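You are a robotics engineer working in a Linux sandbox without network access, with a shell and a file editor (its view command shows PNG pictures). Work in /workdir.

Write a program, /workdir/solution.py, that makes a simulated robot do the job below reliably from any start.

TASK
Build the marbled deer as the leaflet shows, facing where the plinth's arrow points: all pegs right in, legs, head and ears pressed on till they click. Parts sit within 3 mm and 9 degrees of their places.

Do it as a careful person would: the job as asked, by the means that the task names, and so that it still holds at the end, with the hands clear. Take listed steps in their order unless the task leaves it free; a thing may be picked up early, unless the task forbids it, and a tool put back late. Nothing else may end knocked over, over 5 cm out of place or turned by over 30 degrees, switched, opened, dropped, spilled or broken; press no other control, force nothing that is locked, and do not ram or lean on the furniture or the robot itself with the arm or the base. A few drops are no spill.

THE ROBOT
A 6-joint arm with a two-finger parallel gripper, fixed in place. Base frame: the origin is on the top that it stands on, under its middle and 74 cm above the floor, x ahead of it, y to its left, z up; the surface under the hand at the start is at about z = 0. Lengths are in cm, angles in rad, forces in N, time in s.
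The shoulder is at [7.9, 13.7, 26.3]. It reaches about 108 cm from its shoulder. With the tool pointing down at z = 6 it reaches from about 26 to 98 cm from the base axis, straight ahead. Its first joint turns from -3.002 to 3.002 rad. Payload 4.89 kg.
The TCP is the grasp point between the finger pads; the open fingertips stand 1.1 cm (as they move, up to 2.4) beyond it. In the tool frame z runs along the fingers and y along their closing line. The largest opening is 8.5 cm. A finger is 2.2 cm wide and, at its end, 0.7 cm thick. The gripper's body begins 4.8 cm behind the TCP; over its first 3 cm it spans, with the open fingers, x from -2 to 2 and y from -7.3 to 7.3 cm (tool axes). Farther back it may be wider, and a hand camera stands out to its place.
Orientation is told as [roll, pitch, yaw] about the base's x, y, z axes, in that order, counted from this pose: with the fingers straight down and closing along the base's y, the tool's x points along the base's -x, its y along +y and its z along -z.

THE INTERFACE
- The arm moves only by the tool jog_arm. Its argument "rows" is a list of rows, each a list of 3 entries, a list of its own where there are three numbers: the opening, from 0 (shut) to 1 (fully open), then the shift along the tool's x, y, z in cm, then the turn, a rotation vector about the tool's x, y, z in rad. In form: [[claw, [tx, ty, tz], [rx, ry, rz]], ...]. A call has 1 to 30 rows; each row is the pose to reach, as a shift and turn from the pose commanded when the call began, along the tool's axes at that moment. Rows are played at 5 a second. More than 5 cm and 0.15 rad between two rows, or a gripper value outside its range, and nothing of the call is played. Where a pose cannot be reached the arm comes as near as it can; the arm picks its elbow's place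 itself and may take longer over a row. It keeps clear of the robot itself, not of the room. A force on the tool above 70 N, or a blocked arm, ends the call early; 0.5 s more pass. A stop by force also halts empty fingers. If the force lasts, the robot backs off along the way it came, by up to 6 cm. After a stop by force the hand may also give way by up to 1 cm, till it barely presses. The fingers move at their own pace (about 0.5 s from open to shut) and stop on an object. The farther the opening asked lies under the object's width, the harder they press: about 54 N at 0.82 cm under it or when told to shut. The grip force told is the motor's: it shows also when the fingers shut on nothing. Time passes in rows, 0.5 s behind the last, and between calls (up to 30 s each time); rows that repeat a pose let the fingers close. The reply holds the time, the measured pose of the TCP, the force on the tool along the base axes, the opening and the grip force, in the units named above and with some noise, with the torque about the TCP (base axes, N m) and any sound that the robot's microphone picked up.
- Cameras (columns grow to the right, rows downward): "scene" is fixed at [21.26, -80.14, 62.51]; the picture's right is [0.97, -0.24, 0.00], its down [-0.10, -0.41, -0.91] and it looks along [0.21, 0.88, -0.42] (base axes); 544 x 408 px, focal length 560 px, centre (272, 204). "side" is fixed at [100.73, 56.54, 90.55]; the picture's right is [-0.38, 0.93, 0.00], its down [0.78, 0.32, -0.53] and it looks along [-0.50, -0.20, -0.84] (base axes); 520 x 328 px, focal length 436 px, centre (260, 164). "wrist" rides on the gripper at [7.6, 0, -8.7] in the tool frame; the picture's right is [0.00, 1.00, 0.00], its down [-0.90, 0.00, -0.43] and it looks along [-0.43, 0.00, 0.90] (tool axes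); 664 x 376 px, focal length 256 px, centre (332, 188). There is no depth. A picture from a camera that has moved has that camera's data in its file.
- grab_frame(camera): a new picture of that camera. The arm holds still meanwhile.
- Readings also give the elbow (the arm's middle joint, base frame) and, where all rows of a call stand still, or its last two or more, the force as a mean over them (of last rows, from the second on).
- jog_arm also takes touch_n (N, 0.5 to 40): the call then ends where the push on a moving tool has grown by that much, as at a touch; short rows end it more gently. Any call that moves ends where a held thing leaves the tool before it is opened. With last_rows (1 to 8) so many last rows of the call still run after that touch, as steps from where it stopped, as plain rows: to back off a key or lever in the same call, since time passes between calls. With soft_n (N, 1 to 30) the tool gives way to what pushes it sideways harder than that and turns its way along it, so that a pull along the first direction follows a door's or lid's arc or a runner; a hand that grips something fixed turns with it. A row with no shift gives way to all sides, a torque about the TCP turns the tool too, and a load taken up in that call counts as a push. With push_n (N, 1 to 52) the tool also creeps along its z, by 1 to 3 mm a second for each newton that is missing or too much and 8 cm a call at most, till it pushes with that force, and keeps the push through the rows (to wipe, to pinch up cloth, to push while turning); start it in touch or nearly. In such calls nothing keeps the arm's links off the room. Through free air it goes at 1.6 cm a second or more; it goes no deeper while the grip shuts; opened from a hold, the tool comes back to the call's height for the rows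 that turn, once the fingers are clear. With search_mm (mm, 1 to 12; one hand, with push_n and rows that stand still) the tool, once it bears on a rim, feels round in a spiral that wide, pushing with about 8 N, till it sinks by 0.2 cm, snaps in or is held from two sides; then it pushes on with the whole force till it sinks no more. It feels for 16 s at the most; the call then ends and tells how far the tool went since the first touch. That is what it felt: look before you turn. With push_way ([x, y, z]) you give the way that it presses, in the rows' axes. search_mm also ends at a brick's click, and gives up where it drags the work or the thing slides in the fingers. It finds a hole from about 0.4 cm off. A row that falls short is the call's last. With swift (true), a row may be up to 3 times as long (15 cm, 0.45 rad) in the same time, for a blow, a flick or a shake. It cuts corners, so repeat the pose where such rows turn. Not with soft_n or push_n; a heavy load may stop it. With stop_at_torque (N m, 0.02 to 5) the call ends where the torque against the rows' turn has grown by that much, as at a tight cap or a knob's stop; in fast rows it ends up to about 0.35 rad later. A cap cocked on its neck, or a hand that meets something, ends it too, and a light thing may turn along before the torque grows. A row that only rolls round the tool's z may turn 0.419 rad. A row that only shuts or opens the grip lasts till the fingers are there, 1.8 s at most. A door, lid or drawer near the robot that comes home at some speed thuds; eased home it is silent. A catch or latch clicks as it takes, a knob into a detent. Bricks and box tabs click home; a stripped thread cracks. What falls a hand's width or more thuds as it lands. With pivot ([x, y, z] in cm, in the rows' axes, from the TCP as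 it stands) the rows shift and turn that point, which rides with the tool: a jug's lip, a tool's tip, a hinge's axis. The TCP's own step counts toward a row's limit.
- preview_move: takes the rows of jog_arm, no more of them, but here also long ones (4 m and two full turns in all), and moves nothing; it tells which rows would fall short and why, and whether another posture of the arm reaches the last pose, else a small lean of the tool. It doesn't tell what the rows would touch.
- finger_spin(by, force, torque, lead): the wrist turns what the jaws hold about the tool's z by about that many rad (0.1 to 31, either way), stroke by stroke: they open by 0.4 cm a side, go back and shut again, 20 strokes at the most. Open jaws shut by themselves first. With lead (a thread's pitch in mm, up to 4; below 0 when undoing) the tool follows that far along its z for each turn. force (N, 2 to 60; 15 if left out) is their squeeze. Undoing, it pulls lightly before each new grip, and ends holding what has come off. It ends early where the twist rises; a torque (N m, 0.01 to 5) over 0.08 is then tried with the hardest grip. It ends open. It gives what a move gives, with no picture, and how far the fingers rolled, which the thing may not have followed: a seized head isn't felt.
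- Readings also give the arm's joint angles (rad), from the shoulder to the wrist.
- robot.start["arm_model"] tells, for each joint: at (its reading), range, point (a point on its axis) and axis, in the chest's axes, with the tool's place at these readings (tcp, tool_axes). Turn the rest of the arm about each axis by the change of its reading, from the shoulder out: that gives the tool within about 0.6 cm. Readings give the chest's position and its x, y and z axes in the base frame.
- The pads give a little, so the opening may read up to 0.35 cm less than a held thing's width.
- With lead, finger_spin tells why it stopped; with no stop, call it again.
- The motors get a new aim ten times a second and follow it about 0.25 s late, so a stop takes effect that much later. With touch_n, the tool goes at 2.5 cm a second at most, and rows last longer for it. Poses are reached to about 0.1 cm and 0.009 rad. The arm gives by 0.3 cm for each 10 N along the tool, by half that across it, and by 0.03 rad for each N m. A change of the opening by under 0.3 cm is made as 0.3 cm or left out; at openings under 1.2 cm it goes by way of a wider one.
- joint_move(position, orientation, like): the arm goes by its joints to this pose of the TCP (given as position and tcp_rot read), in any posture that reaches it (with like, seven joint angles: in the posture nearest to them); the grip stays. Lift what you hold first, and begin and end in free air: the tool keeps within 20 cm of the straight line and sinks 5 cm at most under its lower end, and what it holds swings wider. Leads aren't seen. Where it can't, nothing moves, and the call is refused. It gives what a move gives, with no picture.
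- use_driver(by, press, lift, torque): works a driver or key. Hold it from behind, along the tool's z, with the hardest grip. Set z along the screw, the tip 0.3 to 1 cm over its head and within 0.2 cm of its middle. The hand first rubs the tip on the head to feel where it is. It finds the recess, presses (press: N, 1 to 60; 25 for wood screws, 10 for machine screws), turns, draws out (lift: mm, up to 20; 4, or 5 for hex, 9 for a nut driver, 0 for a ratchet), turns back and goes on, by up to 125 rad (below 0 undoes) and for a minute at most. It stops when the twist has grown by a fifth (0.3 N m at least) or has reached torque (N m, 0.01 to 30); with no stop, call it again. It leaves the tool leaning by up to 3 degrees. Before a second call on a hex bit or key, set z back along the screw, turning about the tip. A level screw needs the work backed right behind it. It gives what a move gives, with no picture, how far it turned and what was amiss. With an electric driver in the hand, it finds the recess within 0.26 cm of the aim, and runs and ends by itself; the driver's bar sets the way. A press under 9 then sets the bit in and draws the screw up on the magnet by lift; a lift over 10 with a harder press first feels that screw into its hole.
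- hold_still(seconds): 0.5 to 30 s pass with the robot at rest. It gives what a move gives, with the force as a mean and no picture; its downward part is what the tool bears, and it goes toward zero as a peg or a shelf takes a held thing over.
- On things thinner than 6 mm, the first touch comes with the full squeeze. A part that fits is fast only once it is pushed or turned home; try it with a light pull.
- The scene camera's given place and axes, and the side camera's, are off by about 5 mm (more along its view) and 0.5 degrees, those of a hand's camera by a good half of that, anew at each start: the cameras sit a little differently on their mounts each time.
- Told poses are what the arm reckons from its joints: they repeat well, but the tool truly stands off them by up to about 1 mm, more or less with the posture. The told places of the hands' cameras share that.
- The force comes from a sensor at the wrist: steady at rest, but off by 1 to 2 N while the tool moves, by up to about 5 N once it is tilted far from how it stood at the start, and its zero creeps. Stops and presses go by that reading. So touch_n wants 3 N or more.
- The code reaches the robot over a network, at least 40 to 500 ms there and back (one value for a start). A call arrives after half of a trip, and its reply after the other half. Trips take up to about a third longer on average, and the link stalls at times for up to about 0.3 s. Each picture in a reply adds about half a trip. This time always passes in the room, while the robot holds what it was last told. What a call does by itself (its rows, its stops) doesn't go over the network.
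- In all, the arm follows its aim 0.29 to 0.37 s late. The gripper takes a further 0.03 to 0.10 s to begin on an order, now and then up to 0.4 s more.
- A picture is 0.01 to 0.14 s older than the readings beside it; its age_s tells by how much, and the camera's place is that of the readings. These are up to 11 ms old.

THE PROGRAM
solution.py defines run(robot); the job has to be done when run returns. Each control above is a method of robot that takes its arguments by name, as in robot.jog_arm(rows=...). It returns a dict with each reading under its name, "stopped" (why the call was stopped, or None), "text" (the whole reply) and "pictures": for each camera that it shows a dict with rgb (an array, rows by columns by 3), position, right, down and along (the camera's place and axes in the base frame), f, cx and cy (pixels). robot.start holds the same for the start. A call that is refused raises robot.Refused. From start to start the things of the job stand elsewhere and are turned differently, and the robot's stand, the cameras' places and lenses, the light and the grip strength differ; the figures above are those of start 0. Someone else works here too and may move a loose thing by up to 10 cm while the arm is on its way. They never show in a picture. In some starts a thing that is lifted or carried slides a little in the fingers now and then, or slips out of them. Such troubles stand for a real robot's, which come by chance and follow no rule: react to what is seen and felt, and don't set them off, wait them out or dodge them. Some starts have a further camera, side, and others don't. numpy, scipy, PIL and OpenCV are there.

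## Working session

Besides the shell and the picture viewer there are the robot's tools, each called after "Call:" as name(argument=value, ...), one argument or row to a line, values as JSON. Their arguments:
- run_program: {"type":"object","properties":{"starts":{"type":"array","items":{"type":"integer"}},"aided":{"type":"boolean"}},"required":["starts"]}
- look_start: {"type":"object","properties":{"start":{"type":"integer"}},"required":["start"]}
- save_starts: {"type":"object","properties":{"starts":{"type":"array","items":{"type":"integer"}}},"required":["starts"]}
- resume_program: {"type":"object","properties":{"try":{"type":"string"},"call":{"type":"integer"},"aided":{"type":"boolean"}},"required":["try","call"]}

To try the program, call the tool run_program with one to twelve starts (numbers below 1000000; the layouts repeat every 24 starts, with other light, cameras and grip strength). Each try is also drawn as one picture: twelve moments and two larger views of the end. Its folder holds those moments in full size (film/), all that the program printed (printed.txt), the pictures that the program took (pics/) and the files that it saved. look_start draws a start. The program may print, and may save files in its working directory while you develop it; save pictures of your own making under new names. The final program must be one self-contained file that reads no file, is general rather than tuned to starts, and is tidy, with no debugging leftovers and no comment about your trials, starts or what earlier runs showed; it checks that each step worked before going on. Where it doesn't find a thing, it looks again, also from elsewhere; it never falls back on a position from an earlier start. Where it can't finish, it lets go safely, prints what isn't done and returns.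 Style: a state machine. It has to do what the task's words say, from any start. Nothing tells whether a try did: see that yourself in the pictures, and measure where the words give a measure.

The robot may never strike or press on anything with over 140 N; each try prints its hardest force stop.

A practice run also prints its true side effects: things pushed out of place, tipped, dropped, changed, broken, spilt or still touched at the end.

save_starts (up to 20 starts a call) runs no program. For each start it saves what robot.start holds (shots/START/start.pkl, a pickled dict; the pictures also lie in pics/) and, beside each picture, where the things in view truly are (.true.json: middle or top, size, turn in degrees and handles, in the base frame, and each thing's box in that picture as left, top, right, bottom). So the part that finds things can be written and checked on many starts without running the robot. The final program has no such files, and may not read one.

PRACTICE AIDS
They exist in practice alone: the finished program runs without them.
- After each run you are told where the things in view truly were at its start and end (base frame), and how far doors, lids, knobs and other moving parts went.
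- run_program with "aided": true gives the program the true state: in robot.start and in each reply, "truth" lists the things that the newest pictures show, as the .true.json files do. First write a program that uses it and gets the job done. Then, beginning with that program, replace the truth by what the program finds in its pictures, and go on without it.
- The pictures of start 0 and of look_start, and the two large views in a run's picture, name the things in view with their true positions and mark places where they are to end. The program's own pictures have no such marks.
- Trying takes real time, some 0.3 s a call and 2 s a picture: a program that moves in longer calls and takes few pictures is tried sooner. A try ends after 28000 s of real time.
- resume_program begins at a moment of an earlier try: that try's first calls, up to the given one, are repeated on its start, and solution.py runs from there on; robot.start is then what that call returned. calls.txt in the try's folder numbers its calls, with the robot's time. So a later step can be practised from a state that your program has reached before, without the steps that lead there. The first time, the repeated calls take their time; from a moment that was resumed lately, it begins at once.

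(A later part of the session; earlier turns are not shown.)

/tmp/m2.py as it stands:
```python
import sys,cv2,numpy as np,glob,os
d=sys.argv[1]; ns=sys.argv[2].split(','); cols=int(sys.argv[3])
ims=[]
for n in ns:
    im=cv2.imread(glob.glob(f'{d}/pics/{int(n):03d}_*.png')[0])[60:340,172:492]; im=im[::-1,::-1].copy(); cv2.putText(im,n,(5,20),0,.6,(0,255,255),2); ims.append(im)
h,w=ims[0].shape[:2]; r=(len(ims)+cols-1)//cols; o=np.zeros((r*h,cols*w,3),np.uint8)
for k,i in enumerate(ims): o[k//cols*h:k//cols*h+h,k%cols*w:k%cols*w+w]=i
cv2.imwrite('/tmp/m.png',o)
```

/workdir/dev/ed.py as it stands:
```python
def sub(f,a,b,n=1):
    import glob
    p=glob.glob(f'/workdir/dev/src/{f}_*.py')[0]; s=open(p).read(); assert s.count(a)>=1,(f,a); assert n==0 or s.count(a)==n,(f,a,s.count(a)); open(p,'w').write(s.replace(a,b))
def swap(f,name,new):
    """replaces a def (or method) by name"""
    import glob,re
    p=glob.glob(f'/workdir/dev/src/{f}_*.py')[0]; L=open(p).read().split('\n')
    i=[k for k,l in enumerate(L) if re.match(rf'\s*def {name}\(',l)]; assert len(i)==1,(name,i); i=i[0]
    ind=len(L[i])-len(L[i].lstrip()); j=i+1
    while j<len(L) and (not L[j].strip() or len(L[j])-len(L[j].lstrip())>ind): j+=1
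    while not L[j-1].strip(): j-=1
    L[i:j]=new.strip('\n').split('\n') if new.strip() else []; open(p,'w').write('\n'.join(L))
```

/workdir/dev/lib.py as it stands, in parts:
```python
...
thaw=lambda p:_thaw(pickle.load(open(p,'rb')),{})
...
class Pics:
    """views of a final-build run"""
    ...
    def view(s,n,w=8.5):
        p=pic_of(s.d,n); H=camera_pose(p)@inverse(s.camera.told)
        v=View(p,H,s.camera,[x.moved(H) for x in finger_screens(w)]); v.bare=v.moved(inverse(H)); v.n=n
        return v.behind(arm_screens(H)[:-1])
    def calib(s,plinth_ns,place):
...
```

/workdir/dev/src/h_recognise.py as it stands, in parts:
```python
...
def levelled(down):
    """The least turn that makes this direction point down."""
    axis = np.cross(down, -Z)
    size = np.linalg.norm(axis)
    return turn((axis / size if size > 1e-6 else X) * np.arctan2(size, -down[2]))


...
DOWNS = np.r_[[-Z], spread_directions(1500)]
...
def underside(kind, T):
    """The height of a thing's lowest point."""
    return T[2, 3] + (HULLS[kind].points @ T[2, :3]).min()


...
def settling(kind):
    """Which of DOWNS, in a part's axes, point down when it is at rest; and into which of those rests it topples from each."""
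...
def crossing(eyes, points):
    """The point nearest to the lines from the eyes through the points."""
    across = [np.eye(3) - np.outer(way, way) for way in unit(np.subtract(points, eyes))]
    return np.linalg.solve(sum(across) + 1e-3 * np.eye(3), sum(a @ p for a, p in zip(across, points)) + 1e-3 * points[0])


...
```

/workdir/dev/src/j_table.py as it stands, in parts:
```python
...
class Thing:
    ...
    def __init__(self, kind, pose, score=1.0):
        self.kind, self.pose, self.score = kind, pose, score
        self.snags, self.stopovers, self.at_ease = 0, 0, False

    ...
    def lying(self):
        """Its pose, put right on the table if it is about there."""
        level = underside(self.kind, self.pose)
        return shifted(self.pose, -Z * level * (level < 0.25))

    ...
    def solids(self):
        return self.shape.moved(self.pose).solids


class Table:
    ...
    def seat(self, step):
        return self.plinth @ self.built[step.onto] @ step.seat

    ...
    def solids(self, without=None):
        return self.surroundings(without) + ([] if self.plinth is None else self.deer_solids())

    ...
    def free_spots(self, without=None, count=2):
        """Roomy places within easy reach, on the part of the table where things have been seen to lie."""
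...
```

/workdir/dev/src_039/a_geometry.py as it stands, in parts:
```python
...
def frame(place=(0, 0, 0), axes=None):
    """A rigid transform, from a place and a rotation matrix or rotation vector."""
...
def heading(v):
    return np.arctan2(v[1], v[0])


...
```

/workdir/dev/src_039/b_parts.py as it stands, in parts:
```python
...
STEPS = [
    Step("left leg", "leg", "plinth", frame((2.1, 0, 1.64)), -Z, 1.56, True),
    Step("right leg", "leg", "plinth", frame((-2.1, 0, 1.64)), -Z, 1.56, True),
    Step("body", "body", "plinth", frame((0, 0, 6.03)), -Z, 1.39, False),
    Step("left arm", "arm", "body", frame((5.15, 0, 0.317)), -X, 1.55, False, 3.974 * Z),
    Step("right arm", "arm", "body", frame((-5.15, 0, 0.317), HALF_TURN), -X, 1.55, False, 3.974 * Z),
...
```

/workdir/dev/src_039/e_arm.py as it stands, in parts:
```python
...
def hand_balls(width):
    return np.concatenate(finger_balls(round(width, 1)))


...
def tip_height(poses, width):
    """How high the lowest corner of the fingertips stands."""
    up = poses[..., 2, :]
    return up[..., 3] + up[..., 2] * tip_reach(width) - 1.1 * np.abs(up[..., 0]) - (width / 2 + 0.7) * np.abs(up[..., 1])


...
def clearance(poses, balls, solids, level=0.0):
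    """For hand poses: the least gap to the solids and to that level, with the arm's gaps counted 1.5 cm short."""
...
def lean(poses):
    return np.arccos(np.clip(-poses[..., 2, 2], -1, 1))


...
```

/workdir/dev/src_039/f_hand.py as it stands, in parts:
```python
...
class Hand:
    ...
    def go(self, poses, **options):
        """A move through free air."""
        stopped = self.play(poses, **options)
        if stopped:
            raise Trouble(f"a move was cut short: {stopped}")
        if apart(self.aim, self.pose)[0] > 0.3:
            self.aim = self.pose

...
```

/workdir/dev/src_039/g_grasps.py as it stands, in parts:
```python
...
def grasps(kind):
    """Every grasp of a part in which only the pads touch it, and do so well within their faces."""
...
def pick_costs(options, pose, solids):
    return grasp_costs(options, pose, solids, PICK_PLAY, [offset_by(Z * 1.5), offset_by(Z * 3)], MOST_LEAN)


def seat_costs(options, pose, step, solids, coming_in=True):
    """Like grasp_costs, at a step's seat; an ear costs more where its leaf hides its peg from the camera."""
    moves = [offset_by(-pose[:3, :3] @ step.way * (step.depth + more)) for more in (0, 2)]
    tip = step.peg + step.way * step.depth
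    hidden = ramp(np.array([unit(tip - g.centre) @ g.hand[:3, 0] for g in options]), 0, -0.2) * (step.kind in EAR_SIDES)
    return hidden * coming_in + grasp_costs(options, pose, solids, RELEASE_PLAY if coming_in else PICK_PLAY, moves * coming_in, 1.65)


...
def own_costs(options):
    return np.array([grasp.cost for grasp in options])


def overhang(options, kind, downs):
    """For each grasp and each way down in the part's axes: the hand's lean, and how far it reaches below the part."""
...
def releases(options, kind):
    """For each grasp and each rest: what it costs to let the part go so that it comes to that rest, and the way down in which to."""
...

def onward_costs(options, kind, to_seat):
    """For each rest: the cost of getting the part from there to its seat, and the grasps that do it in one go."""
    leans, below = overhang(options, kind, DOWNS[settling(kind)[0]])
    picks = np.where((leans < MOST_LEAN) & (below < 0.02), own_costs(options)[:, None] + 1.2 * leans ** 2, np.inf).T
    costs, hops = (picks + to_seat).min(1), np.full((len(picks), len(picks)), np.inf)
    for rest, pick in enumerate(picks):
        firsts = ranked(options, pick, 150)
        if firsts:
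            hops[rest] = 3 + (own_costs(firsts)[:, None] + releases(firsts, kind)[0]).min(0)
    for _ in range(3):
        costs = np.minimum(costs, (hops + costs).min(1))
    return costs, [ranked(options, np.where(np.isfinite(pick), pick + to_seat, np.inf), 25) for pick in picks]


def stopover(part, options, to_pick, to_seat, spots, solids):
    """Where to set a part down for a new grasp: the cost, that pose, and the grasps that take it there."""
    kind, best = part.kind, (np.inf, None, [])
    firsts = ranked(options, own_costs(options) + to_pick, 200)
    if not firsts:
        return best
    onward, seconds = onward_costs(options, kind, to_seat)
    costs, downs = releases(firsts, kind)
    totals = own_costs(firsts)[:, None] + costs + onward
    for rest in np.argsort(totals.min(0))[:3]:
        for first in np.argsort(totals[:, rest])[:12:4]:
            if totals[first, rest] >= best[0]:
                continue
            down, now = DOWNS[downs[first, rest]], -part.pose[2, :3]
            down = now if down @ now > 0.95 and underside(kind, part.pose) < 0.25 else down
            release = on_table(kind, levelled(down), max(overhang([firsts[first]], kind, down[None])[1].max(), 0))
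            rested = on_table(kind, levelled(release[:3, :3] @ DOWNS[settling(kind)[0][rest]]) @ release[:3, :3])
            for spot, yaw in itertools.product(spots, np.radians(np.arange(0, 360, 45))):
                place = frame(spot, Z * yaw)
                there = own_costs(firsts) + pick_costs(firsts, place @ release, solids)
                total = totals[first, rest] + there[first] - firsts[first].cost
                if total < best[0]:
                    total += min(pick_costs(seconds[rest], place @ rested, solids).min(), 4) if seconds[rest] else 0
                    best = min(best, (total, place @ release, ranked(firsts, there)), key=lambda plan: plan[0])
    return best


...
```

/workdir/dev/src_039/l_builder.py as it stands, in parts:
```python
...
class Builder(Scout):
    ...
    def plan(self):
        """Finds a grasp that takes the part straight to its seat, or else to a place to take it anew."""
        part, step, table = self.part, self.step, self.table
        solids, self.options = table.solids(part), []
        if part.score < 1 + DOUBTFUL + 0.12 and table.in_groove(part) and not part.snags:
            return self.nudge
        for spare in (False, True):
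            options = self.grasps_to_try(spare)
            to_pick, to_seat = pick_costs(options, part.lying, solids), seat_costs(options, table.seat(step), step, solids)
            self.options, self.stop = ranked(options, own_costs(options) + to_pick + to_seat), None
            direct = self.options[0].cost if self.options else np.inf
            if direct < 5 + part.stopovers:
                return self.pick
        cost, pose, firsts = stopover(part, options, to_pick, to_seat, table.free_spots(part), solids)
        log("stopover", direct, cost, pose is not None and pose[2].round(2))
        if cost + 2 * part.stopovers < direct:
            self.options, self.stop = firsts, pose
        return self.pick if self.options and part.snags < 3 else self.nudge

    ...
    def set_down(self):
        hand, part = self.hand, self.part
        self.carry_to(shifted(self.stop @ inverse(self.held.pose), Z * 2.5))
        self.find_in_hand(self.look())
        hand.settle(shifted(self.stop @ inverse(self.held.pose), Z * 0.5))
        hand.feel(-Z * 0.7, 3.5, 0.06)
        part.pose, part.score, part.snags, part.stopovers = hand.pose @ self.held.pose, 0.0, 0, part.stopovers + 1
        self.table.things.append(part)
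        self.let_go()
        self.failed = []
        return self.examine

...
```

```bash
cd /workdir; cat > /tmp/e.py <<'E'
from ed import *
sub('g','''def onward_costs(options, kind, to_seat):
    """For each rest: the cost of getting the part from there to its seat, and the grasps that do it in one go."""
    leans, below = overhang(options, kind, DOWNS[settling(kind)[0]])
''','''def rests_of(part):
    """The ways down, in a part's axes, in which it rests; the one that it lies in now is given as it was seen."""
    rests, now = DOWNS[settling(part.kind)[0]], -part.pose[2, :3]
    if underside(part.kind, part.pose) < 0.25 and (rests @ now).max() > 0.9:
        rests[(rests @ now).argmax()] = now
    return rests


def onward_costs(options, kind, rests, to_seat):
    """For each rest: the cost of getting the part from there to its seat, and the grasps that do it in one go."""
    leans, below = overhang(options, kind, rests)
''')
sub('g','''    """Where to set a part down for a new grasp: the cost, that pose, and the grasps that take it there."""
    kind, best = part.kind, (np.inf, None, [])''','''    """Where to set a part down for a new grasp: the cost, that pose, and the grasps that take it there.

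    A rest in which the part has been set down before, to no avail, costs more.
    """
    kind, rests, best = part.kind, rests_of(part), (np.inf, None, [])''')
sub('g','''onward_costs(options, kind, to_seat)
    costs, downs = releases(firsts, kind)
    totals = own_costs(firsts)[:, None] + costs + onward
''','''onward_costs(options, kind, rests, to_seat)
    costs, downs = releases(firsts, kind)
    repeats = np.bincount([(rests @ down).argmax() for down in part.stopovers], minlength=len(rests))
    totals = own_costs(firsts)[:, None] + costs + onward + 2 * repeats
''')
sub('g','''levelled(release[:3, :3] @ DOWNS[settling(kind)[0][rest]])''','''levelled(release[:3, :3] @ rests[rest])''')
sub('j','self.snags, self.stopovers, self.at_ease = 0, 0, False','self.snags, self.stopovers, self.at_ease = 0, [], False')
sub('l','direct < 5 + part.stopovers','direct < 5 + len(part.stopovers)')
sub('l','cost + 2 * part.stopovers < direct','cost + 2 * len(part.stopovers) < direct')
sub('l','''        part.pose, part.score, part.snags, part.stopovers = hand.pose @ self.held.pose, 0.0, 0, part.stopovers + 1
''','''        part.pose, part.score, part.snags = hand.pose @ self.held.pose, 0.0, 0
        part.stopovers.append(-self.stop[2, :3])
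''')
E
PYTHONPATH=dev python3 /tmp/e.py
cat > /tmp/b.py <<'E'
exec(open('/workdir/dev/lib.py').read())
t=thaw('/tmp/t219.pkl'); part=t.things[0]; step=STEPS[9]; solids=t.solids(part); part.stopovers=[]
options=grasps(part.kind)
for k in range(4):
    to_pick,to_seat=pick_costs(options,part.lying,solids),seat_costs(options,t.seat(step),step,solids)
    print('direct',(own_costs(options)+to_pick+to_seat).min(),'rests',rests_of(part).round(2).tolist())
    on,sec=onward_costs(options,part.kind,rests_of(part),to_seat); print(on,[ (len(s),s[0].cost if s else None) for s in sec])
    c,pose,firsts=stopover(part,options,to_pick,to_seat,t.free_spots(part),solids); g=firsts[0]; print(c,-pose[2],g.cost,g.width,g.hand[:3,1],g.hand[:3,2],lean(part.pose@g.hand),lean(pose@g.hand))
    part.stopovers.append(-pose[2,:3])
E
OMP_NUM_THREADS=1 python3 /tmp/b.py; grep -h -A12 "stopover inf" runs/03[3-8]*/log.txt | grep -E "stopover|inspect (left|right) ear" | cut -c1-110 | head -70
```

```text
direct inf rests [[0.12, -0.98, 0.17], [-0.01, 1.0, 0.04], [-0.79, -0.27, -0.54]]
[5.676 3.819 2.229] [(5, np.float64(5.676239062097187)), (23, np.float64(3.818504126209469)), (23, np.float64(2.2286575740740355))]
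8.664858397163403 [ 0.122 -0.977  0.174 -0.774] 1.9501542381862216 2.098797456195073 [-0.741 -0.12  -0.661] [ 0.089 -0.993  0.08 ] 0.10098053405001951 0.10098053405001842
direct inf rests [[0.12, -0.98, 0.17], [-0.01, 1.0, 0.04], [-0.79, -0.27, -0.54]]
[5.676 3.819 2.229] [(5, np.float64(5.676239062097187)), (23, np.float64(3.818504126209469)), (23, np.float64(2.2286575740740355))]
10.664858397163403 [ 0.122 -0.977  0.174 -0.774] 1.9501542381862216 2.098797456195073 [-0.741 -0.12  -0.661] [ 0.089 -0.993  0.08 ] 0.10098053405001951 0.10098053405001842
direct inf rests [[0.12, -0.98, 0.17], [-0.01, 1.0, 0.04], [-0.79, -0.27, -0.54]]
[5.676 3.819 2.229] [(5, np.float64(5.676239062097187)), (23, np.float64(3.818504126209469)), (23, np.float64(2.2286575740740355))]
12.664858397163403 [ 0.122 -0.977  0.174 -0.774] 1.9501542381862216 2.098797456195073 [-0.741 -0.12  -0.661] [ 0.089 -0.993  0.08 ] 0.10098053405001951 0.10098053405001842
direct inf rests [[0.12, -0.98, 0.17], [-0.01, 1.0, 0.04], [-0.79, -0.27, -0.54]]
[5.676 3.819 2.229] [(5, np.float64(5.676239062097187)), (23, np.float64(3.818504126209469)), (23, np.float64(2.2286575740740355))]
14.45868553362718 [-0.748  0.275  0.603 -3.851] 5.495952033242046 2.098797456195073 [-0.741 -0.12  -0.661] [-0.532 -0.496  0.686] 1.0008213067357823 0.8294640463029274
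[535] stopover inf 7.136 [-0.22  0.97  0.09  0.73]
[696] stopover inf 9.006 [-0.13  0.97 -0.18  0.76]
[725] stopover inf 7.553 [-0.11  0.98 -0.18  0.8 ]
[751] stopover inf 8.146 [-0.12  0.98 -0.18  0.8 ]
[776] stopover inf 7.552 [-0.11  0.98 -0.18  0.8 ]
[801] stopover inf 7.548 [-0.11  0.98 -0.18  0.78]
[827] stopover inf 8.145 [-0.12  0.98 -0.18  0.8 ]
[854] stopover inf 7.552 [-0.11  0.98 -0.18  0.79]
[879] stopover inf 8.156 [-0.11  0.98 -0.18  0.78]
[904] stopover inf 7.552 [-0.12  0.98 -0.18  0.79]
[930] stopover inf 7.554 [-0.11  0.98 -0.18  0.8 ]
[1135] stopover inf 1.244 [0. 0. 1. 0.]
[139] stopover inf 2.351 [ 1.   -0.01 -0.06  2.01]
[481] stopover inf 11.238 [-0.19  0.98  0.09  0.67]
[510] inspect left ear 0.816 [-0.22  0.97  0.09  0.64] [('right ear', 0.51, -0.1)]
[805] stopover inf 6.912 [-0.01 -0.82  0.58  1.68]
[874] stopover inf 2.531 [0.   0.17 0.99 0.13]
[167] stopover inf 2.656 [ 1.   -0.01 -0.07  2.04]
[593] stopover inf inf False
[608] inspect left ear 0.952 [ 0.13  0.97 -0.19  0.71] [('right ear', 0.68, 0.1)]
[608] stopover inf 14.192 [-0.15  0.98  0.08  0.65]
[637] inspect left ear 0.948 [-0.22  0.97  0.1   0.63] [('right ear', 0.62, -0.2)]
[681] stopover inf 8.566 [0.21 0.97 0.1  0.7 ]
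[740] stopover inf inf False
[753] inspect right ear 0.0 [ 0.01 -1.   -0.06  0.7 ] [('right ear', 0.0, 0.0)]
[792] inspect right ear 0.838 [-0.04 -0.99 -0.1   0.64] [('right ear', 0.6, 0.0)]
[792] stopover inf inf False
[805] inspect right ear 0.001 [ 0.01 -1.   -0.04  0.7 ] [('right ear', 0.0, -0.0)]
[844] inspect right ear 0.859 [-0.04 -0.99 -0.09  0.66] [('right ear', 0.6, 0.0)]
[844] stopover inf inf False
[859] inspect right ear 0.856 [ 0.13 -0.99  0.04  0.66] [('right ear', 0.47, -0.1)]
[859] stopover inf 9.936 [ 0.13 -0.99  0.04  0.68]
[913] inspect right ear 0.863 [ 0.14 -0.99  0.05  0.6 ] [('right ear', 0.52, -0.1)]
[913] stopover inf 14.631 [ 0.14 -0.99  0.05  0.68]
[942] inspect right ear 0.913 [ 0.13 -0.99  0.04  0.59] [('right ear', 0.59, -0.1)]
[85] stopover inf 2.336 [ 1.   -0.02 -0.07  2.02]
[108] stopover 6.044 2.339 [ 1.   -0.   -0.08  2.06]
[492] stopover inf 7.603 [-0.23  0.97  0.11  0.7 ]
[521] inspect left ear 0.923 [-0.22  0.97  0.1   0.54] [('right ear', 0.64, -0.2)]
[521] stopover 6.432 7.128 [-0.22  0.97  0.1   0.69]
[564] stopover inf 7.183 [0.19 0.98 0.09 0.7 ]
[447] stopover inf 7.609 [-0.2   0.98  0.09  0.71]
[475] inspect left ear 0.943 [-0.21  0.97  0.1   0.61] [('right ear', 0.64, -0.2)]
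[475] stopover 6.436 7.134 [-0.21  0.97  0.1   0.69]
[586] stopover inf 10.268 [0.22 0.97 0.11 0.7 ]
[457] stopover inf 10.181 [-0.15  0.98  0.08  0.65]
[507] inspect left ear 0.828 [-0.23  0.97  0.1   1.  ] [('right ear', 0.58, -0.1)]
[507] stopover inf 13.465 [-0.15  0.98  0.08  0.65]
[557] stopover inf 16.827 [-0.15  0.98  0.08  0.65]
[584] inspect left ear 0.9 [-0.21  0.97  0.1   0.53] [('right ear', 0.6, 0.1)]
[584] stopover 6.341 6.793 [-0.21  0.97  0.1   0.68]
[752] stopover inf 8.659 [-0.1   0.98 -0.17  0.78]
[778] inspect right ear 0.924 [-0.1   0.98 -0.17  0.64] [('right ear', 0.48, 0.2)]
[778] stopover inf 6.025 [-0.1   0.98 -0.17  0.79]
[805] inspect right ear 0.931 [-0.1   0.98 -0.18  0.62] [('right ear', 0.44, 0.1)]
[805] stopover inf 6.026 [-0.1   0.98 -0.18  0.8 ]
[831] inspect right ear 0.938 [-0.1   0.98 -0.17  0.63] [('right ear', 0.49, 0.2)]
[831] stopover inf 6.024 [-0.1   0.98 -0.17  0.79]
[856] inspect right ear 0.924 [-0.11  0.98 -0.17  0.62] [('right ear', 0.48, 0.2)]
[856] stopover inf 6.023 [-0.11  0.98 -0.17  0.78]
[881] inspect right ear 0.915 [0.23 0.97 0.1  0.54] [('right ear', 0.4, -0.1)]
[1085] stopover inf 1.249 [0. 0. 1. 0.]
[564] stopover inf 7.184 [0.19 0.98 0.09 0.7 ]
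[595] inspect right ear 0.887 [0.19 0.98 0.08 0.6 ] [('right ear', 0.53, 0.5)]
[595] stopover 7.358 6.704 [0.19 0.98 0.08 0.7 ]
[421] stopover inf 14.359 [-1.    0.07  0.05  1.04]
[453] stopover inf 6.869 [0. 0. 1. 0.]
[154] stopover inf 7.724 [ 0.28 -0.02  0.96  0.47]
[209] stopover inf 15.591 [0.54 0.23 0.81 1.24]
[268] stopover inf inf False
```

```bash
cd /workdir; cat > /tmp/b.py <<'E'
exec(open('/workdir/dev/lib.py').read())
t=thaw('/tmp/t219.pkl'); part=t.things[0]; step=STEPS[9]; solids=t.solids(part); part.stopovers=[]
options=grasps(part.kind)
to_pick,to_seat=pick_costs(options,part.lying,solids),seat_costs(options,t.seat(step),step,solids)
on,sec=onward_costs(options,part.kind,rests_of(part),to_seat)
for g in sec[0]:
    H=part.lying@g.hand; print(round(g.cost,1),round(g.width,2),g.hand[:3,1].round(2),g.hand[:3,2].round(2),'lean',round(float(lean(H)),2),'tip',round(float(tip_height(H,g.width)),3),'seat lean',round(float(lean(t.seat(step)@g.hand)),2),
      clearance(H[None],hand_balls(round(g.width,1)),[],-.5),clearance(H[None],hand_balls(round(g.width+1.2,1)),[],-.5), [pick_costs([g],frame(part.place*[1,1,0],Z*y)@frame(-part.place*[1,1,0])@part.lying,solids).round(1)[0] for y in np.arange(8)*np.pi/4])
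E
OMP_NUM_THREADS=1 python3 /tmp/b.py; sed -n 100,175p dev/src/e_arm.py
```

```text
5.7 2.1 [0.74 0.12 0.66] [ 0.57 -0.64 -0.52] lean 0.92 tip -0.019 seat lean 1.02 [-2.066] [-2.066] [np.float64(inf), np.float64(1.0), np.float64(1.0), np.float64(1.0), np.float64(1.0), np.float64(1.0), np.float64(inf), np.float64(inf)]
7.1 2.06 [0.73 0.23 0.65] [ 0.62 -0.63 -0.47] lean 0.92 tip 0.01 seat lean 1.08 [-3.26] [-3.26] [np.float64(inf), np.float64(1.1), np.float64(1.0), np.float64(1.0), np.float64(1.0), np.float64(1.0), np.float64(inf), np.float64(inf)]
7.2 2.1 [0.74 0.12 0.66] [ 0.5  -0.76 -0.42] lean 0.75 tip 0.041 seat lean 1.14 [-0.815] [-0.815] [np.float64(inf), np.float64(0.7), np.float64(0.7), np.float64(0.7), np.float64(0.7), np.float64(0.7), np.float64(inf), np.float64(inf)]
8.0 2.06 [0.73 0.23 0.65] [ 0.56 -0.75 -0.36] lean 0.75 tip 0.021 seat lean 1.2 [-2.243] [-2.243] [np.float64(inf), np.float64(0.7), np.float64(0.7), np.float64(0.7), np.float64(0.7), np.float64(0.7), np.float64(inf), np.float64(inf)]
9.0 2.06 [-0.73 -0.23 -0.65] [ 0.56 -0.75 -0.36] lean 0.75 tip 0.021 seat lean 1.2 [-2.243] [-2.243] [np.float64(inf), np.float64(0.7), np.float64(0.7), np.float64(1.4), np.float64(1.2), np.float64(0.7), np.float64(inf), np.float64(inf)]
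def segment_gap(points, start, end):
    start, step = start[:, None], (end - start)[:, None]
    share = np.clip(((points - start) * step).sum(-1) / (step * step).sum(-1), 0, 1)
    return np.linalg.norm(points - start - share[..., None] * step, axis=-1)


def ball_gaps(centres, radii, solids, level=0.0, enough=4.0):
    """The least gap between each row of balls and the solids or that level."""
    least = np.minimum((centres[..., 2] - radii).min(1) - level, enough)
    low, high = centres.min((0, 1)) - radii.max() - enough, centres.max((0, 1)) + radii.max() + enough
    for solid in solids:
        if (solid.middle + solid.radius < low).any() or (solid.middle - solid.radius > high).any():
            continue
        row, ball = np.nonzero(((centres - solid.middle) ** 2).sum(-1) < (solid.radius + radii + enough) ** 2)
        np.minimum.at(least, row, solid.gap(centres[row, ball]) - radii[ball])
    return least


def placed_balls(poses, balls):
    return balls[:, :3] @ poses[:, :3, :3].transpose(0, 2, 1) + poses[:, None, :3, 3]


def tip_height(poses, width):
    """How high the lowest corner of the fingertips stands."""
    up = poses[..., 2, :]
    return up[..., 3] + up[..., 2] * tip_reach(width) - 1.1 * np.abs(up[..., 0]) - (width / 2 + 0.7) * np.abs(up[..., 1])


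def posture_margin(q):
    """How far, in cm, rows of joint angles keep the arm off itself; very low beyond the joints' ranges."""
    valid = ((q >= JOINT_LOW) & (q <= JOINT_HIGH)).all(1)
    T, p = links(np.nan_to_num(q))
    hand = np.array([(0, 0, 0, 5.0), (0, 0, -7, 6.5), (8.1, 0, -9.7, 2.5), (0, 0, -13, 4.4), (0, 0, -19, 4.4)])
    centres = np.concatenate([placed_balls(T, hand), p[:, 4:]], 1)
    radii = np.r_[hand[:, 3], 5.5, 5.5]
    foot = np.broadcast_to(BASE, p[:, 0].shape)
    gaps = [segment_gap(centres, p[:, 0], p[:, 1]) - radii - 8.0, segment_gap(centres, foot * [1, 1, 0.3], foot) - radii - 9.0,
            segment_gap(centres[:, :5], p[:, 2], p[:, 3]) - radii[:5] - 5.5]
    return np.where(valid, np.concatenate(gaps, 1).min(1), -99.0)


def clearance(poses, balls, solids, level=0.0):
    """For hand poses: the least gap to the solids and to that level, with the arm's gaps counted 1.5 cm short."""
    poses = np.asarray(poses).reshape(-1, 4, 4)
    q = joints(poses)
    gap = np.minimum(posture_margin(q), 4.0)
    some = np.flatnonzero(gap > -50)
    if len(some):
        p = links(q[some])[1]
        chain = np.concatenate([np.linspace(p[:, a], p[:, b], n, axis=1) for a, b, n in ((0, 1, 6), (2, 3, 8), (3, 4, 3), (4, 5, 3))], 1)
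        chain = np.concatenate([chain, 1.4 * p[:, 5:] - 0.4 * p[:, 4:5], 1.3 * p[:, 3:4] - 0.3 * p[:, 4:5]], 1)
        radii = np.r_[[8.0] * 6, [6.0] * 8, [5.6] * 6, 4.6, 5.0] + 1.5
        gap[some] = np.min([gap[some], ball_gaps(chain[:, 2:], radii[2:], solids + STAND),
                            ball_gaps(placed_balls(poses[some], balls), balls[:, 3], solids + STAND, level)], 0)
    return gap


def straight(A, B, length=2.0, angle=0.1):
    """Poses on the straight way from A to B, without A."""
    d = twist(A, B)
    n = int(np.ceil(max(np.linalg.norm(d[:3]) / length, np.linalg.norm(d[3:]) / angle, 1e-6)))
    return [A @ frame(d[:3] * k / n, d[3:] * k / n) for k in range(1, n + 1)]


def by_joints(A, B):
    """Poses on the way from A to B on which the joints turn evenly and the height changes evenly."""
    qa, qb = joints(A), joints(B)
    n = int(max(apart(A, B)[0] / 2.5, np.abs(qb - qa).max() / 0.08)) + 1
    poses = links(np.linspace(qa, qb, n + 1)[1:])[0]
    poses[:, :3, 3] = np.linspace(polar(A[:3, 3]), polar(B[:3, 3]), n + 1)[1:]
    radius, bearing = poses[:, 0, 3].copy(), poses[:, 1, 3].copy()
    poses[:, 0, 3], poses[:, 1, 3] = BASE[0] + radius * np.cos(bearing), radius * np.sin(bearing)
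    return list(poses)


def polar(p):
```

```bash
cd /workdir; cat > /tmp/b.py <<'E'
exec(open('/workdir/dev/lib.py').read())
t=thaw('/tmp/t219.pkl'); part=t.things[0]; step=STEPS[9]; solids=t.solids(part); part.stopovers=[]
options=grasps(part.kind)
for k in range(2):
    to_pick,to_seat=pick_costs(options,part.lying,solids),seat_costs(options,t.seat(step),step,solids)
    print('direct',(own_costs(options)+to_pick+to_seat).min())
    c,pose,firsts=stopover(part,options,to_pick,to_seat,t.free_spots(part),solids); g=firsts[0]; print(c,-pose[2],heading(pose[:3,0]))
    part.stopovers.append(-pose[2,:3]); part.pose=pose
E
OMP_NUM_THREADS=1 python3 /tmp/b.py; cat runs/039_start232/printed.txt; ls runs/039_start232/pics | grep png | cut -d_ -f1 | sort -n | tr '\n' ' '; grep -h "CHECK .* arm\|CHECK tail\|CHECK muzzle" runs/03[3-8]*/log.txt | cut -c1-120 | head -120
```

```text
direct inf
8.664858397163403 [ 0.122 -0.977  0.174 -0.774] 0.9312471229925107
direct 5.677183230435826
10.664858397163403 [ 0.122 -0.977  0.174 -0.774] 0.9312471229925107
collar: the collar can't be made out where it was
right arm: the part slipped out of the fingers
right arm: the arm is no longer in the fingers
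left ear: the part slipped out of the fingers
right ear: the fingers did not close on the right ear as they should
right ear: the fingers did not close on the right ear as they should
The deer is built.
000 000 000 004 006 009 013 017 018 019 027 031 035 036 037 044 047 051 056 061 065 069 073 076 081 086 090 095 099 103 108 111 114 118 121 127 138 142 152 155 159 164 167 174 189 193 198 203 207 214 217 220 224 229 232 237 240 245 252 257 260 264 275 279 282 285 289 298 303 305 308 322 325 328 332 337 343 350 352 355 363 366 369 373 376 383 388 390 394 404 408 411 414 420 427 435 438 441 448 451 455 458 461 464 467 472 478 483 491 494 498 504 507 510 514 517 521 524 527 536 542 550 553 557 563 568 571 574 582 585 588 591 594 597 605 611 613 616 627 631 635 639 643 647 652 656 664 669 671 674 684 687 690 693 696 701 704 708 716 721 723 727 749 752 757 760 763 772 776 784 787 792 801 806 808 811 824 828 832 839 842 845 849 852 853 856 860 872 875 878 882 886 901 905 909 915 918 921 926 929 932 935 938 953 957 961 967 971 974 978 981 984 987 991 1000 1005 1007 1011 1086 1089 1092 1095 1099 1106 1110 1112 1116 1125 1128 1131 1134 1138 1145 1149 1151 1154 1293 1296 1299 1302 1306 1310 1316 1321 1323 1327 1336 1340 1343 1346 1352 1355 1363 1366 1369 1372 1378 1381 1389 1392 1396 1400 1406 1409 1417 1420 1423 1426 1432 1435 [359] CHECK left arm 0.965 128.0 [-0.1   -0.034 -0.119  0.003  0.047 -0.022] deer 0.947
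[394] CHECK right arm 0.874 188.0 [-0.118  0.112 -0.099  0.01   0.079 -0.012] deer 0.955
[436] CHECK tail 0.963 98.0 [-0.013 -0.029 -0.128 -0.033  0.001  0.021] deer 0.939
[577] CHECK tail 0.971 84.0 [ 0.072  0.007 -0.084 -0.056 -0.012  0.005] deer 0.822
[577] CHECK right arm 0.87 206.0 [-0.168  0.135 -0.16   0.007  0.071 -0.073] deer 0.83
[577] CHECK left arm 0.934 207.0 [-0.119 -0.087 -0.126 -0.01   0.051 -0.034] deer 0.814
[634] CHECK tail 0.94 83.0 [ 0.098  0.026 -0.09  -0.039  0.013  0.005] deer 0.882
[634] CHECK right arm 0.905 204.0 [-0.12   0.099 -0.125  0.002  0.067 -0.079] deer 0.885
[634] CHECK left arm 0.922 207.0 [-0.113 -0.093 -0.112 -0.016  0.053 -0.056] deer 0.877
[997] CHECK tail 0.908 83.0 [ 0.1    0.021 -0.079 -0.038 -0.004  0.018] deer 0.845
[997] CHECK right arm 0.894 201.0 [-0.133  0.114 -0.132  0.006  0.068 -0.072] deer 0.846
[997] CHECK left arm 0.934 205.0 [-0.098 -0.108 -0.102 -0.021  0.048 -0.042] deer 0.837
[1200] CHECK muzzle 0.996 167.0 [ 0.006 -0.001 -0.13   0.036  0.022  0.013] deer 0.871
[1216] CHECK left arm 0.934 199.0 [-0.106 -0.068 -0.105 -0.021  0.053 -0.022] deer 0.843
[1216] CHECK right arm 0.906 199.0 [-0.145  0.141 -0.153 -0.001  0.071 -0.059] deer 0.848
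[1216] CHECK tail 0.839 83.0 [ 0.082  0.023 -0.108 -0.048 -0.008 -0.008] deer 0.852
[1216] CHECK muzzle 0.907 129.0 [-0.015  0.088 -0.181  0.049  0.028  0.005] deer 0.855
[293] CHECK left arm 0.974 133.0 [-0.088  0.061 -0.112 -0.011  0.046 -0.004] deer 0.964
[331] CHECK right arm 0.922 195.0 [-0.151  0.066 -0.125  0.001  0.064 -0.02 ] deer 0.975
[376] CHECK tail 1.0 97.0 [-0.02  -0.045 -0.164 -0.035  0.005 -0.002] deer 0.936
[738] CHECK muzzle 0.12 159.0 [-0.086  0.087 -0.107  0.01  -0.007  0.024] deer 0.883
[741] CHECK muzzle 0.113 200.0 [-0.08   0.042 -0.102  0.006 -0.007  0.036] deer 0.86
[744] CHECK muzzle 0.12 254.0 [ 0.041  0.059 -0.114  0.02  -0.018  0.026] deer 0.827
[763] CHECK muzzle 0.134 125.0 [0.032 0.051 0.048 0.005 0.025 0.003] deer 0.84
[763] CHECK tail 0.958 84.0 [ 0.002 -0.032 -0.201 -0.047 -0.013  0.011] deer 0.841
[763] CHECK right arm 0.963 208.0 [-0.108  0.071 -0.167 -0.007  0.068 -0.052] deer 0.845
[763] CHECK left arm 0.958 180.0 [-0.043  0.092 -0.141  0.008  0.052  0.032] deer 0.837
[857] CHECK muzzle 0.132 124.0 [ 0.     0.13  -0.104  0.011  0.023 -0.01 ] deer 0.846
[857] CHECK tail 0.943 84.0 [-0.028 -0.018 -0.196 -0.034 -0.008  0.015] deer 0.845
[857] CHECK right arm 0.969 212.0 [-0.128  0.074 -0.179 -0.007  0.071 -0.029] deer 0.849
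[857] CHECK left arm 0.981 181.0 [-0.046  0.106 -0.138  0.01   0.053  0.033] deer 0.843
[948] CHECK muzzle 0.981 161.0 [-0.082 -0.075 -0.122  0.019 -0.011 -0.041] deer 0.89
[963] CHECK left arm 0.974 182.0 [-0.045  0.096 -0.142  0.002  0.056  0.019] deer 0.846
[963] CHECK right arm 0.968 209.0 [-0.117  0.078 -0.151  0.     0.071 -0.047] deer 0.852
[963] CHECK tail 0.963 84.0 [-0.028 -0.042 -0.207 -0.049 -0.005  0.021] deer 0.856
[963] CHECK muzzle 0.946 127.0 [-0.104 -0.118 -0.088  0.034  0.014 -0.026] deer 0.857
[976] CHECK muzzle 0.962 190.0 [-0.076 -0.001 -0.016  0.048  0.019 -0.012] deer 0.794
[991] CHECK left arm 0.985 191.0 [-0.055  0.086 -0.165 -0.001  0.06   0.03 ] deer 0.847
[991] CHECK right arm 0.958 211.0 [-0.075  0.022 -0.146 -0.002  0.059 -0.029] deer 0.847
[991] CHECK tail 0.978 84.0 [-0.008 -0.032 -0.214 -0.04  -0.005  0.018] deer 0.85
[991] CHECK muzzle 0.98 133.0 [-0.083  0.087 -0.075  0.015 -0.001 -0.011] deer 0.851
[312] CHECK left arm 0.942 126.0 [-0.077  0.028 -0.138  0.003  0.046 -0.017] deer 0.973
[350] CHECK right arm 0.956 128.0 [-0.146  0.077 -0.122 -0.008  0.062  0.025] deer 0.955
[421] CHECK tail 0.973 70.0 [ 0.134  0.588 -0.279 -0.04   0.008 -0.004] deer 0.916
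[424] CHECK tail 0.987 142.0 [ 0.16   0.498 -0.298 -0.112 -0.006 -0.065] deer 0.905
[427] CHECK tail 0.995 194.0 [ 0.147  0.506 -0.285 -0.113  0.001 -0.069] deer 0.907
[440] CHECK tail 1.0 146.0 [ 0.182  0.371 -0.238 -0.106  0.008 -0.086] deer 0.928
[443] CHECK tail 1.0 213.0 [ 0.186  0.35  -0.255 -0.107  0.006 -0.086] deer 0.907
[446] CHECK tail 1.0 263.0 [ 0.178  0.365 -0.253 -0.105  0.002 -0.083] deer 0.903
[459] CHECK tail 1.0 141.0 [ 0.165  0.272 -0.225 -0.089 -0.001 -0.072] deer 0.929
[462] CHECK tail 0.888 198.0 [ 0.201  0.158 -0.267 -0.099 -0.032 -0.063] deer 0.902
[465] CHECK tail 0.997 256.0 [ 0.161  0.264 -0.23  -0.091 -0.009 -0.068] deer 0.899
[478] CHECK tail 1.0 135.0 [ 0.144  0.125 -0.226 -0.061  0.005 -0.063] deer 0.934
[719] CHECK tail 0.941 89.0 [ 0.131  0.178 -0.196 -0.063 -0.008 -0.038] deer 0.862
[719] CHECK right arm 0.965 204.0 [-0.133  0.114 -0.165 -0.003  0.073 -0.024] deer 0.866
[719] CHECK left arm 0.959 205.0 [-0.049  0.054 -0.116 -0.004  0.056  0.033] deer 0.864
[776] CHECK tail 0.865 88.0 [ 0.116  0.168 -0.203 -0.056  0.009 -0.024] deer 0.859
[776] CHECK right arm 0.964 205.0 [-0.127  0.119 -0.158  0.001  0.072 -0.012] deer 0.861
[776] CHECK left arm 0.972 203.0 [-0.052  0.039 -0.142 -0.009  0.059  0.041] deer 0.86
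[828] CHECK tail 0.932 87.0 [ 0.12   0.196 -0.181 -0.048  0.017 -0.028] deer 0.852
[828] CHECK right arm 0.968 205.0 [-0.13   0.123 -0.167  0.002  0.073 -0.037] deer 0.856
[828] CHECK left arm 0.97 203.0 [-0.064  0.053 -0.13  -0.005  0.061  0.042] deer 0.856
[897] CHECK tail 0.947 89.0 [ 0.11   0.216 -0.201 -0.038  0.006 -0.022] deer 0.879
[897] CHECK right arm 0.969 205.0 [-0.129  0.124 -0.161  0.003  0.069 -0.027] deer 0.879
[897] CHECK left arm 0.957 203.0 [-0.058  0.057 -0.13  -0.004  0.059  0.044] deer 0.886
[1094] CHECK muzzle 0.995 180.0 [-0.117  0.117 -0.162  0.044  0.003 -0.004] deer 0.879
[1110] CHECK left arm 0.957 200.0 [-0.053  0.06  -0.146  0.001  0.056  0.015] deer 0.892
[1110] CHECK right arm 0.957 197.0 [-0.13   0.11  -0.158 -0.002  0.064 -0.031] deer 0.892
[1110] CHECK tail 0.942 87.0 [ 0.129  0.19  -0.223 -0.064  0.001 -0.033] deer 0.893
[1122] CHECK tail 1.0 130.0 [ 0.101 -0.078 -0.194 -0.055 -0.006 -0.037] deer 0.924
[1139] CHECK left arm 0.968 197.0 [-0.06   0.059 -0.166 -0.005  0.057  0.024] deer 0.891
[1139] CHECK right arm 0.945 201.0 [-0.128  0.139 -0.161  0.003  0.067 -0.042] deer 0.89
[1139] CHECK tail 0.974 82.0 [ 0.098 -0.02  -0.183 -0.037  0.004 -0.009] deer 0.891
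[1139] CHECK muzzle 0.972 126.0 [-0.08   0.114 -0.158  0.058  0.013  0.006] deer 0.893
[256] CHECK left arm 0.895 125.0 [-0.085  0.096 -0.097  0.001  0.046  0.   ] deer 0.969
[292] CHECK right arm 0.885 181.0 [-0.161 -0.009 -0.123  0.009  0.076 -0.039] deer 0.944
[345] CHECK tail 0.973 99.0 [ 0.008 -0.024 -0.155 -0.034 -0.017  0.029] deer 0.96
[990] CHECK muzzle 0.978 143.0 [-0.001  0.07  -0.177  0.028  0.001  0.01 ] deer 0.877
[1006] CHECK left arm 0.974 204.0 [-0.052  0.146 -0.176 -0.014  0.06   0.043] deer 0.903
[1006] CHECK right arm 0.972 198.0 [-0.139 -0.045 -0.134  0.001  0.061 -0.042] deer 0.905
[1006] CHECK tail 0.929 83.0 [-0.002  0.031 -0.176 -0.047 -0.004  0.019] deer 0.906
[1006] CHECK muzzle 0.951 129.0 [-0.002  0.082 -0.168  0.035  0.     0.01 ] deer 0.903
[309] CHECK left arm 0.868 127.0 [-0.066 -0.119 -0.088 -0.008  0.036 -0.005] deer 0.915
[348] CHECK right arm 0.885 127.0 [-0.153  0.105 -0.162 -0.002  0.069  0.033] deer 0.966
[389] CHECK tail 1.0 96.0 [ 0.05  -0.033 -0.174 -0.036 -0.012  0.033] deer 0.952
[260] CHECK left arm 0.899 130.0 [-0.055  0.022 -0.127 -0.002  0.055 -0.029] deer 0.954
[297] CHECK right arm 0.853 187.0 [-0.154  0.125 -0.121  0.01   0.078 -0.016] deer 0.967
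[339] CHECK tail 0.994 98.0 [ 0.064 -0.009 -0.18  -0.034 -0.02   0.012] deer 0.958
[557] CHECK tail 0.893 82.0 [ 0.044 -0.065 -0.227 -0.06  -0.004 -0.003] deer 0.899
[557] CHECK right arm 0.909 206.0 [-0.107  0.11  -0.081  0.004  0.067  0.005] deer 0.9
[557] CHECK left arm 0.942 203.0 [-0.029  0.025 -0.099 -0.009  0.052 -0.004] deer 0.902
[621] CHECK tail 0.901 83.0 [ 0.046 -0.065 -0.237 -0.069 -0.001 -0.   ] deer 0.895
[621] CHECK right arm 0.925 203.0 [-0.108  0.096 -0.083  0.003  0.068  0.011] deer 0.894
[621] CHECK left arm 0.932 206.0 [-0.016  0.044 -0.106 -0.003  0.047 -0.004] deer 0.898
[794] CHECK muzzle 0.974 143.0 [ 0.021  0.038 -0.183  0.017 -0.001  0.024] deer 0.845
[810] CHECK left arm 0.959 206.0 [-0.024  0.07  -0.139 -0.008  0.055  0.007] deer 0.865
[819] CHECK left arm 0.936 161.0 [-0.122 -0.006 -0.215  0.002  0.045  0.007] deer 0.797
[837] CHECK left arm 0.978 202.0 [-0.097  0.087 -0.141 -0.006  0.056  0.011] deer 0.852
[837] CHECK right arm 0.927 203.0 [-0.098  0.122 -0.107  0.006  0.065  0.011] deer 0.856
[837] CHECK tail 0.944 83.0 [-0.011 -0.04  -0.263 -0.063 -0.007  0.035] deer 0.861
[837] CHECK muzzle 0.933 131.0 [ 0.035  0.082 -0.168  0.043  0.001  0.034] deer 0.864
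[259] CHECK left arm 0.955 131.0 [-0.04  -0.057 -0.093 -0.003  0.048  0.016] deer 0.97
[300] CHECK right arm 0.869 196.0 [-0.198  0.134 -0.17   0.009  0.073 -0.017] deer 0.933
[344] CHECK tail 0.934 95.0 [-0.062 -0.033 -0.183 -0.027 -0.008  0.001] deer 0.94
[490] CHECK tail 0.986 82.0 [-0.038 -0.01  -0.141 -0.024  0.017  0.011] deer 0.901
[490] CHECK right arm 0.948 200.0 [-0.177  0.098 -0.111  0.012  0.077 -0.037] deer 0.902
[490] CHECK left arm 0.965 199.0 [-0.032 -0.06  -0.103  0.002  0.053 -0.034] deer 0.898
[541] CHECK tail 0.991 82.0 [-0.018  0.006 -0.141 -0.012 -0.001  0.01 ] deer 0.905
[541] CHECK right arm 0.941 200.0 [-0.187  0.087 -0.128  0.01   0.078 -0.028] deer 0.9
[541] CHECK left arm 0.971 202.0 [-0.036 -0.058 -0.085  0.001  0.055 -0.04 ] deer 0.898
[621] CHECK tail 0.972 82.0 [-0.003 -0.007 -0.137 -0.024  0.003  0.009] deer 0.891
[621] CHECK right arm 0.928 201.0 [-0.199  0.091 -0.117  0.013  0.077 -0.034] deer 0.888
[621] CHECK left arm 0.968 201.0 [-0.032 -0.057 -0.088  0.001  0.055 -0.045] deer 0.883
[733] CHECK tail 0.918 79.0 [-0.035 -0.019 -0.151 -0.036 -0.018  0.03 ] deer 0.881
[733] CHECK right arm 0.914 193.0 [-0.115  0.097 -0.139  0.011  0.077 -0.028] deer 0.885
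[733] CHECK left arm 0.942 195.0 [-0.043  0.015 -0.105 -0.001  0.058 -0.04 ] deer 0.886
[929] CHECK tail 0.949 80.0 [-0.054 -0.015 -0.16  -0.063 -0.013  0.011] deer 0.895
[929] CHECK right arm 0.919 167.0 [-0.119  0.084 -0.165  0.005  0.079 -0.033] deer 0.895
[929] CHECK left arm 0.951 219.0 [-0.062  0.008 -0.098  0.     0.055 -0.043] deer 0.892
[1153] CHECK muzzle 0.957 171.0 [ 0.08   0.033 -0.142  0.015  0.001  0.007] deer 0.854
```

```bash
cd /workdir; cat > /tmp/a.py <<'E'
exec(open('/workdir/dev/lib.py').read())
P=Pics('039_start232')
def aimed(vs): return crossing([v.pose[:3,3] for v in vs],[v.pose[:3,3]+v.pose[:3,2]*10 for v in vs])
ns=(51,56,61,65); pl=aimed([P.view(n) for n in ns]); print(pl); P.calib(ns,pl*[1,1,0])
pickle.dump((P.camera.mount,P.plinth),open('/tmp/c232.pkl','wb'))
E
OMP_NUM_THREADS=1 python3 /tmp/a.py; python3 /tmp/m2.py runs/039_start232 328,332,337,343,350,352,355,363,366,369,373,376,383,388,390,394,404,408,411,414,420,427,435,438,441,448,451,455,458,461,464,467,472,478,483,491 6
```

```text
[ 37.679 -37.607   1.982]
camera [ 0.042 -0.036 -0.197 -0.002  0.003 -0.   ] plinth 0.9424816021371082 [ 37.713 -37.701  -0.013]
```

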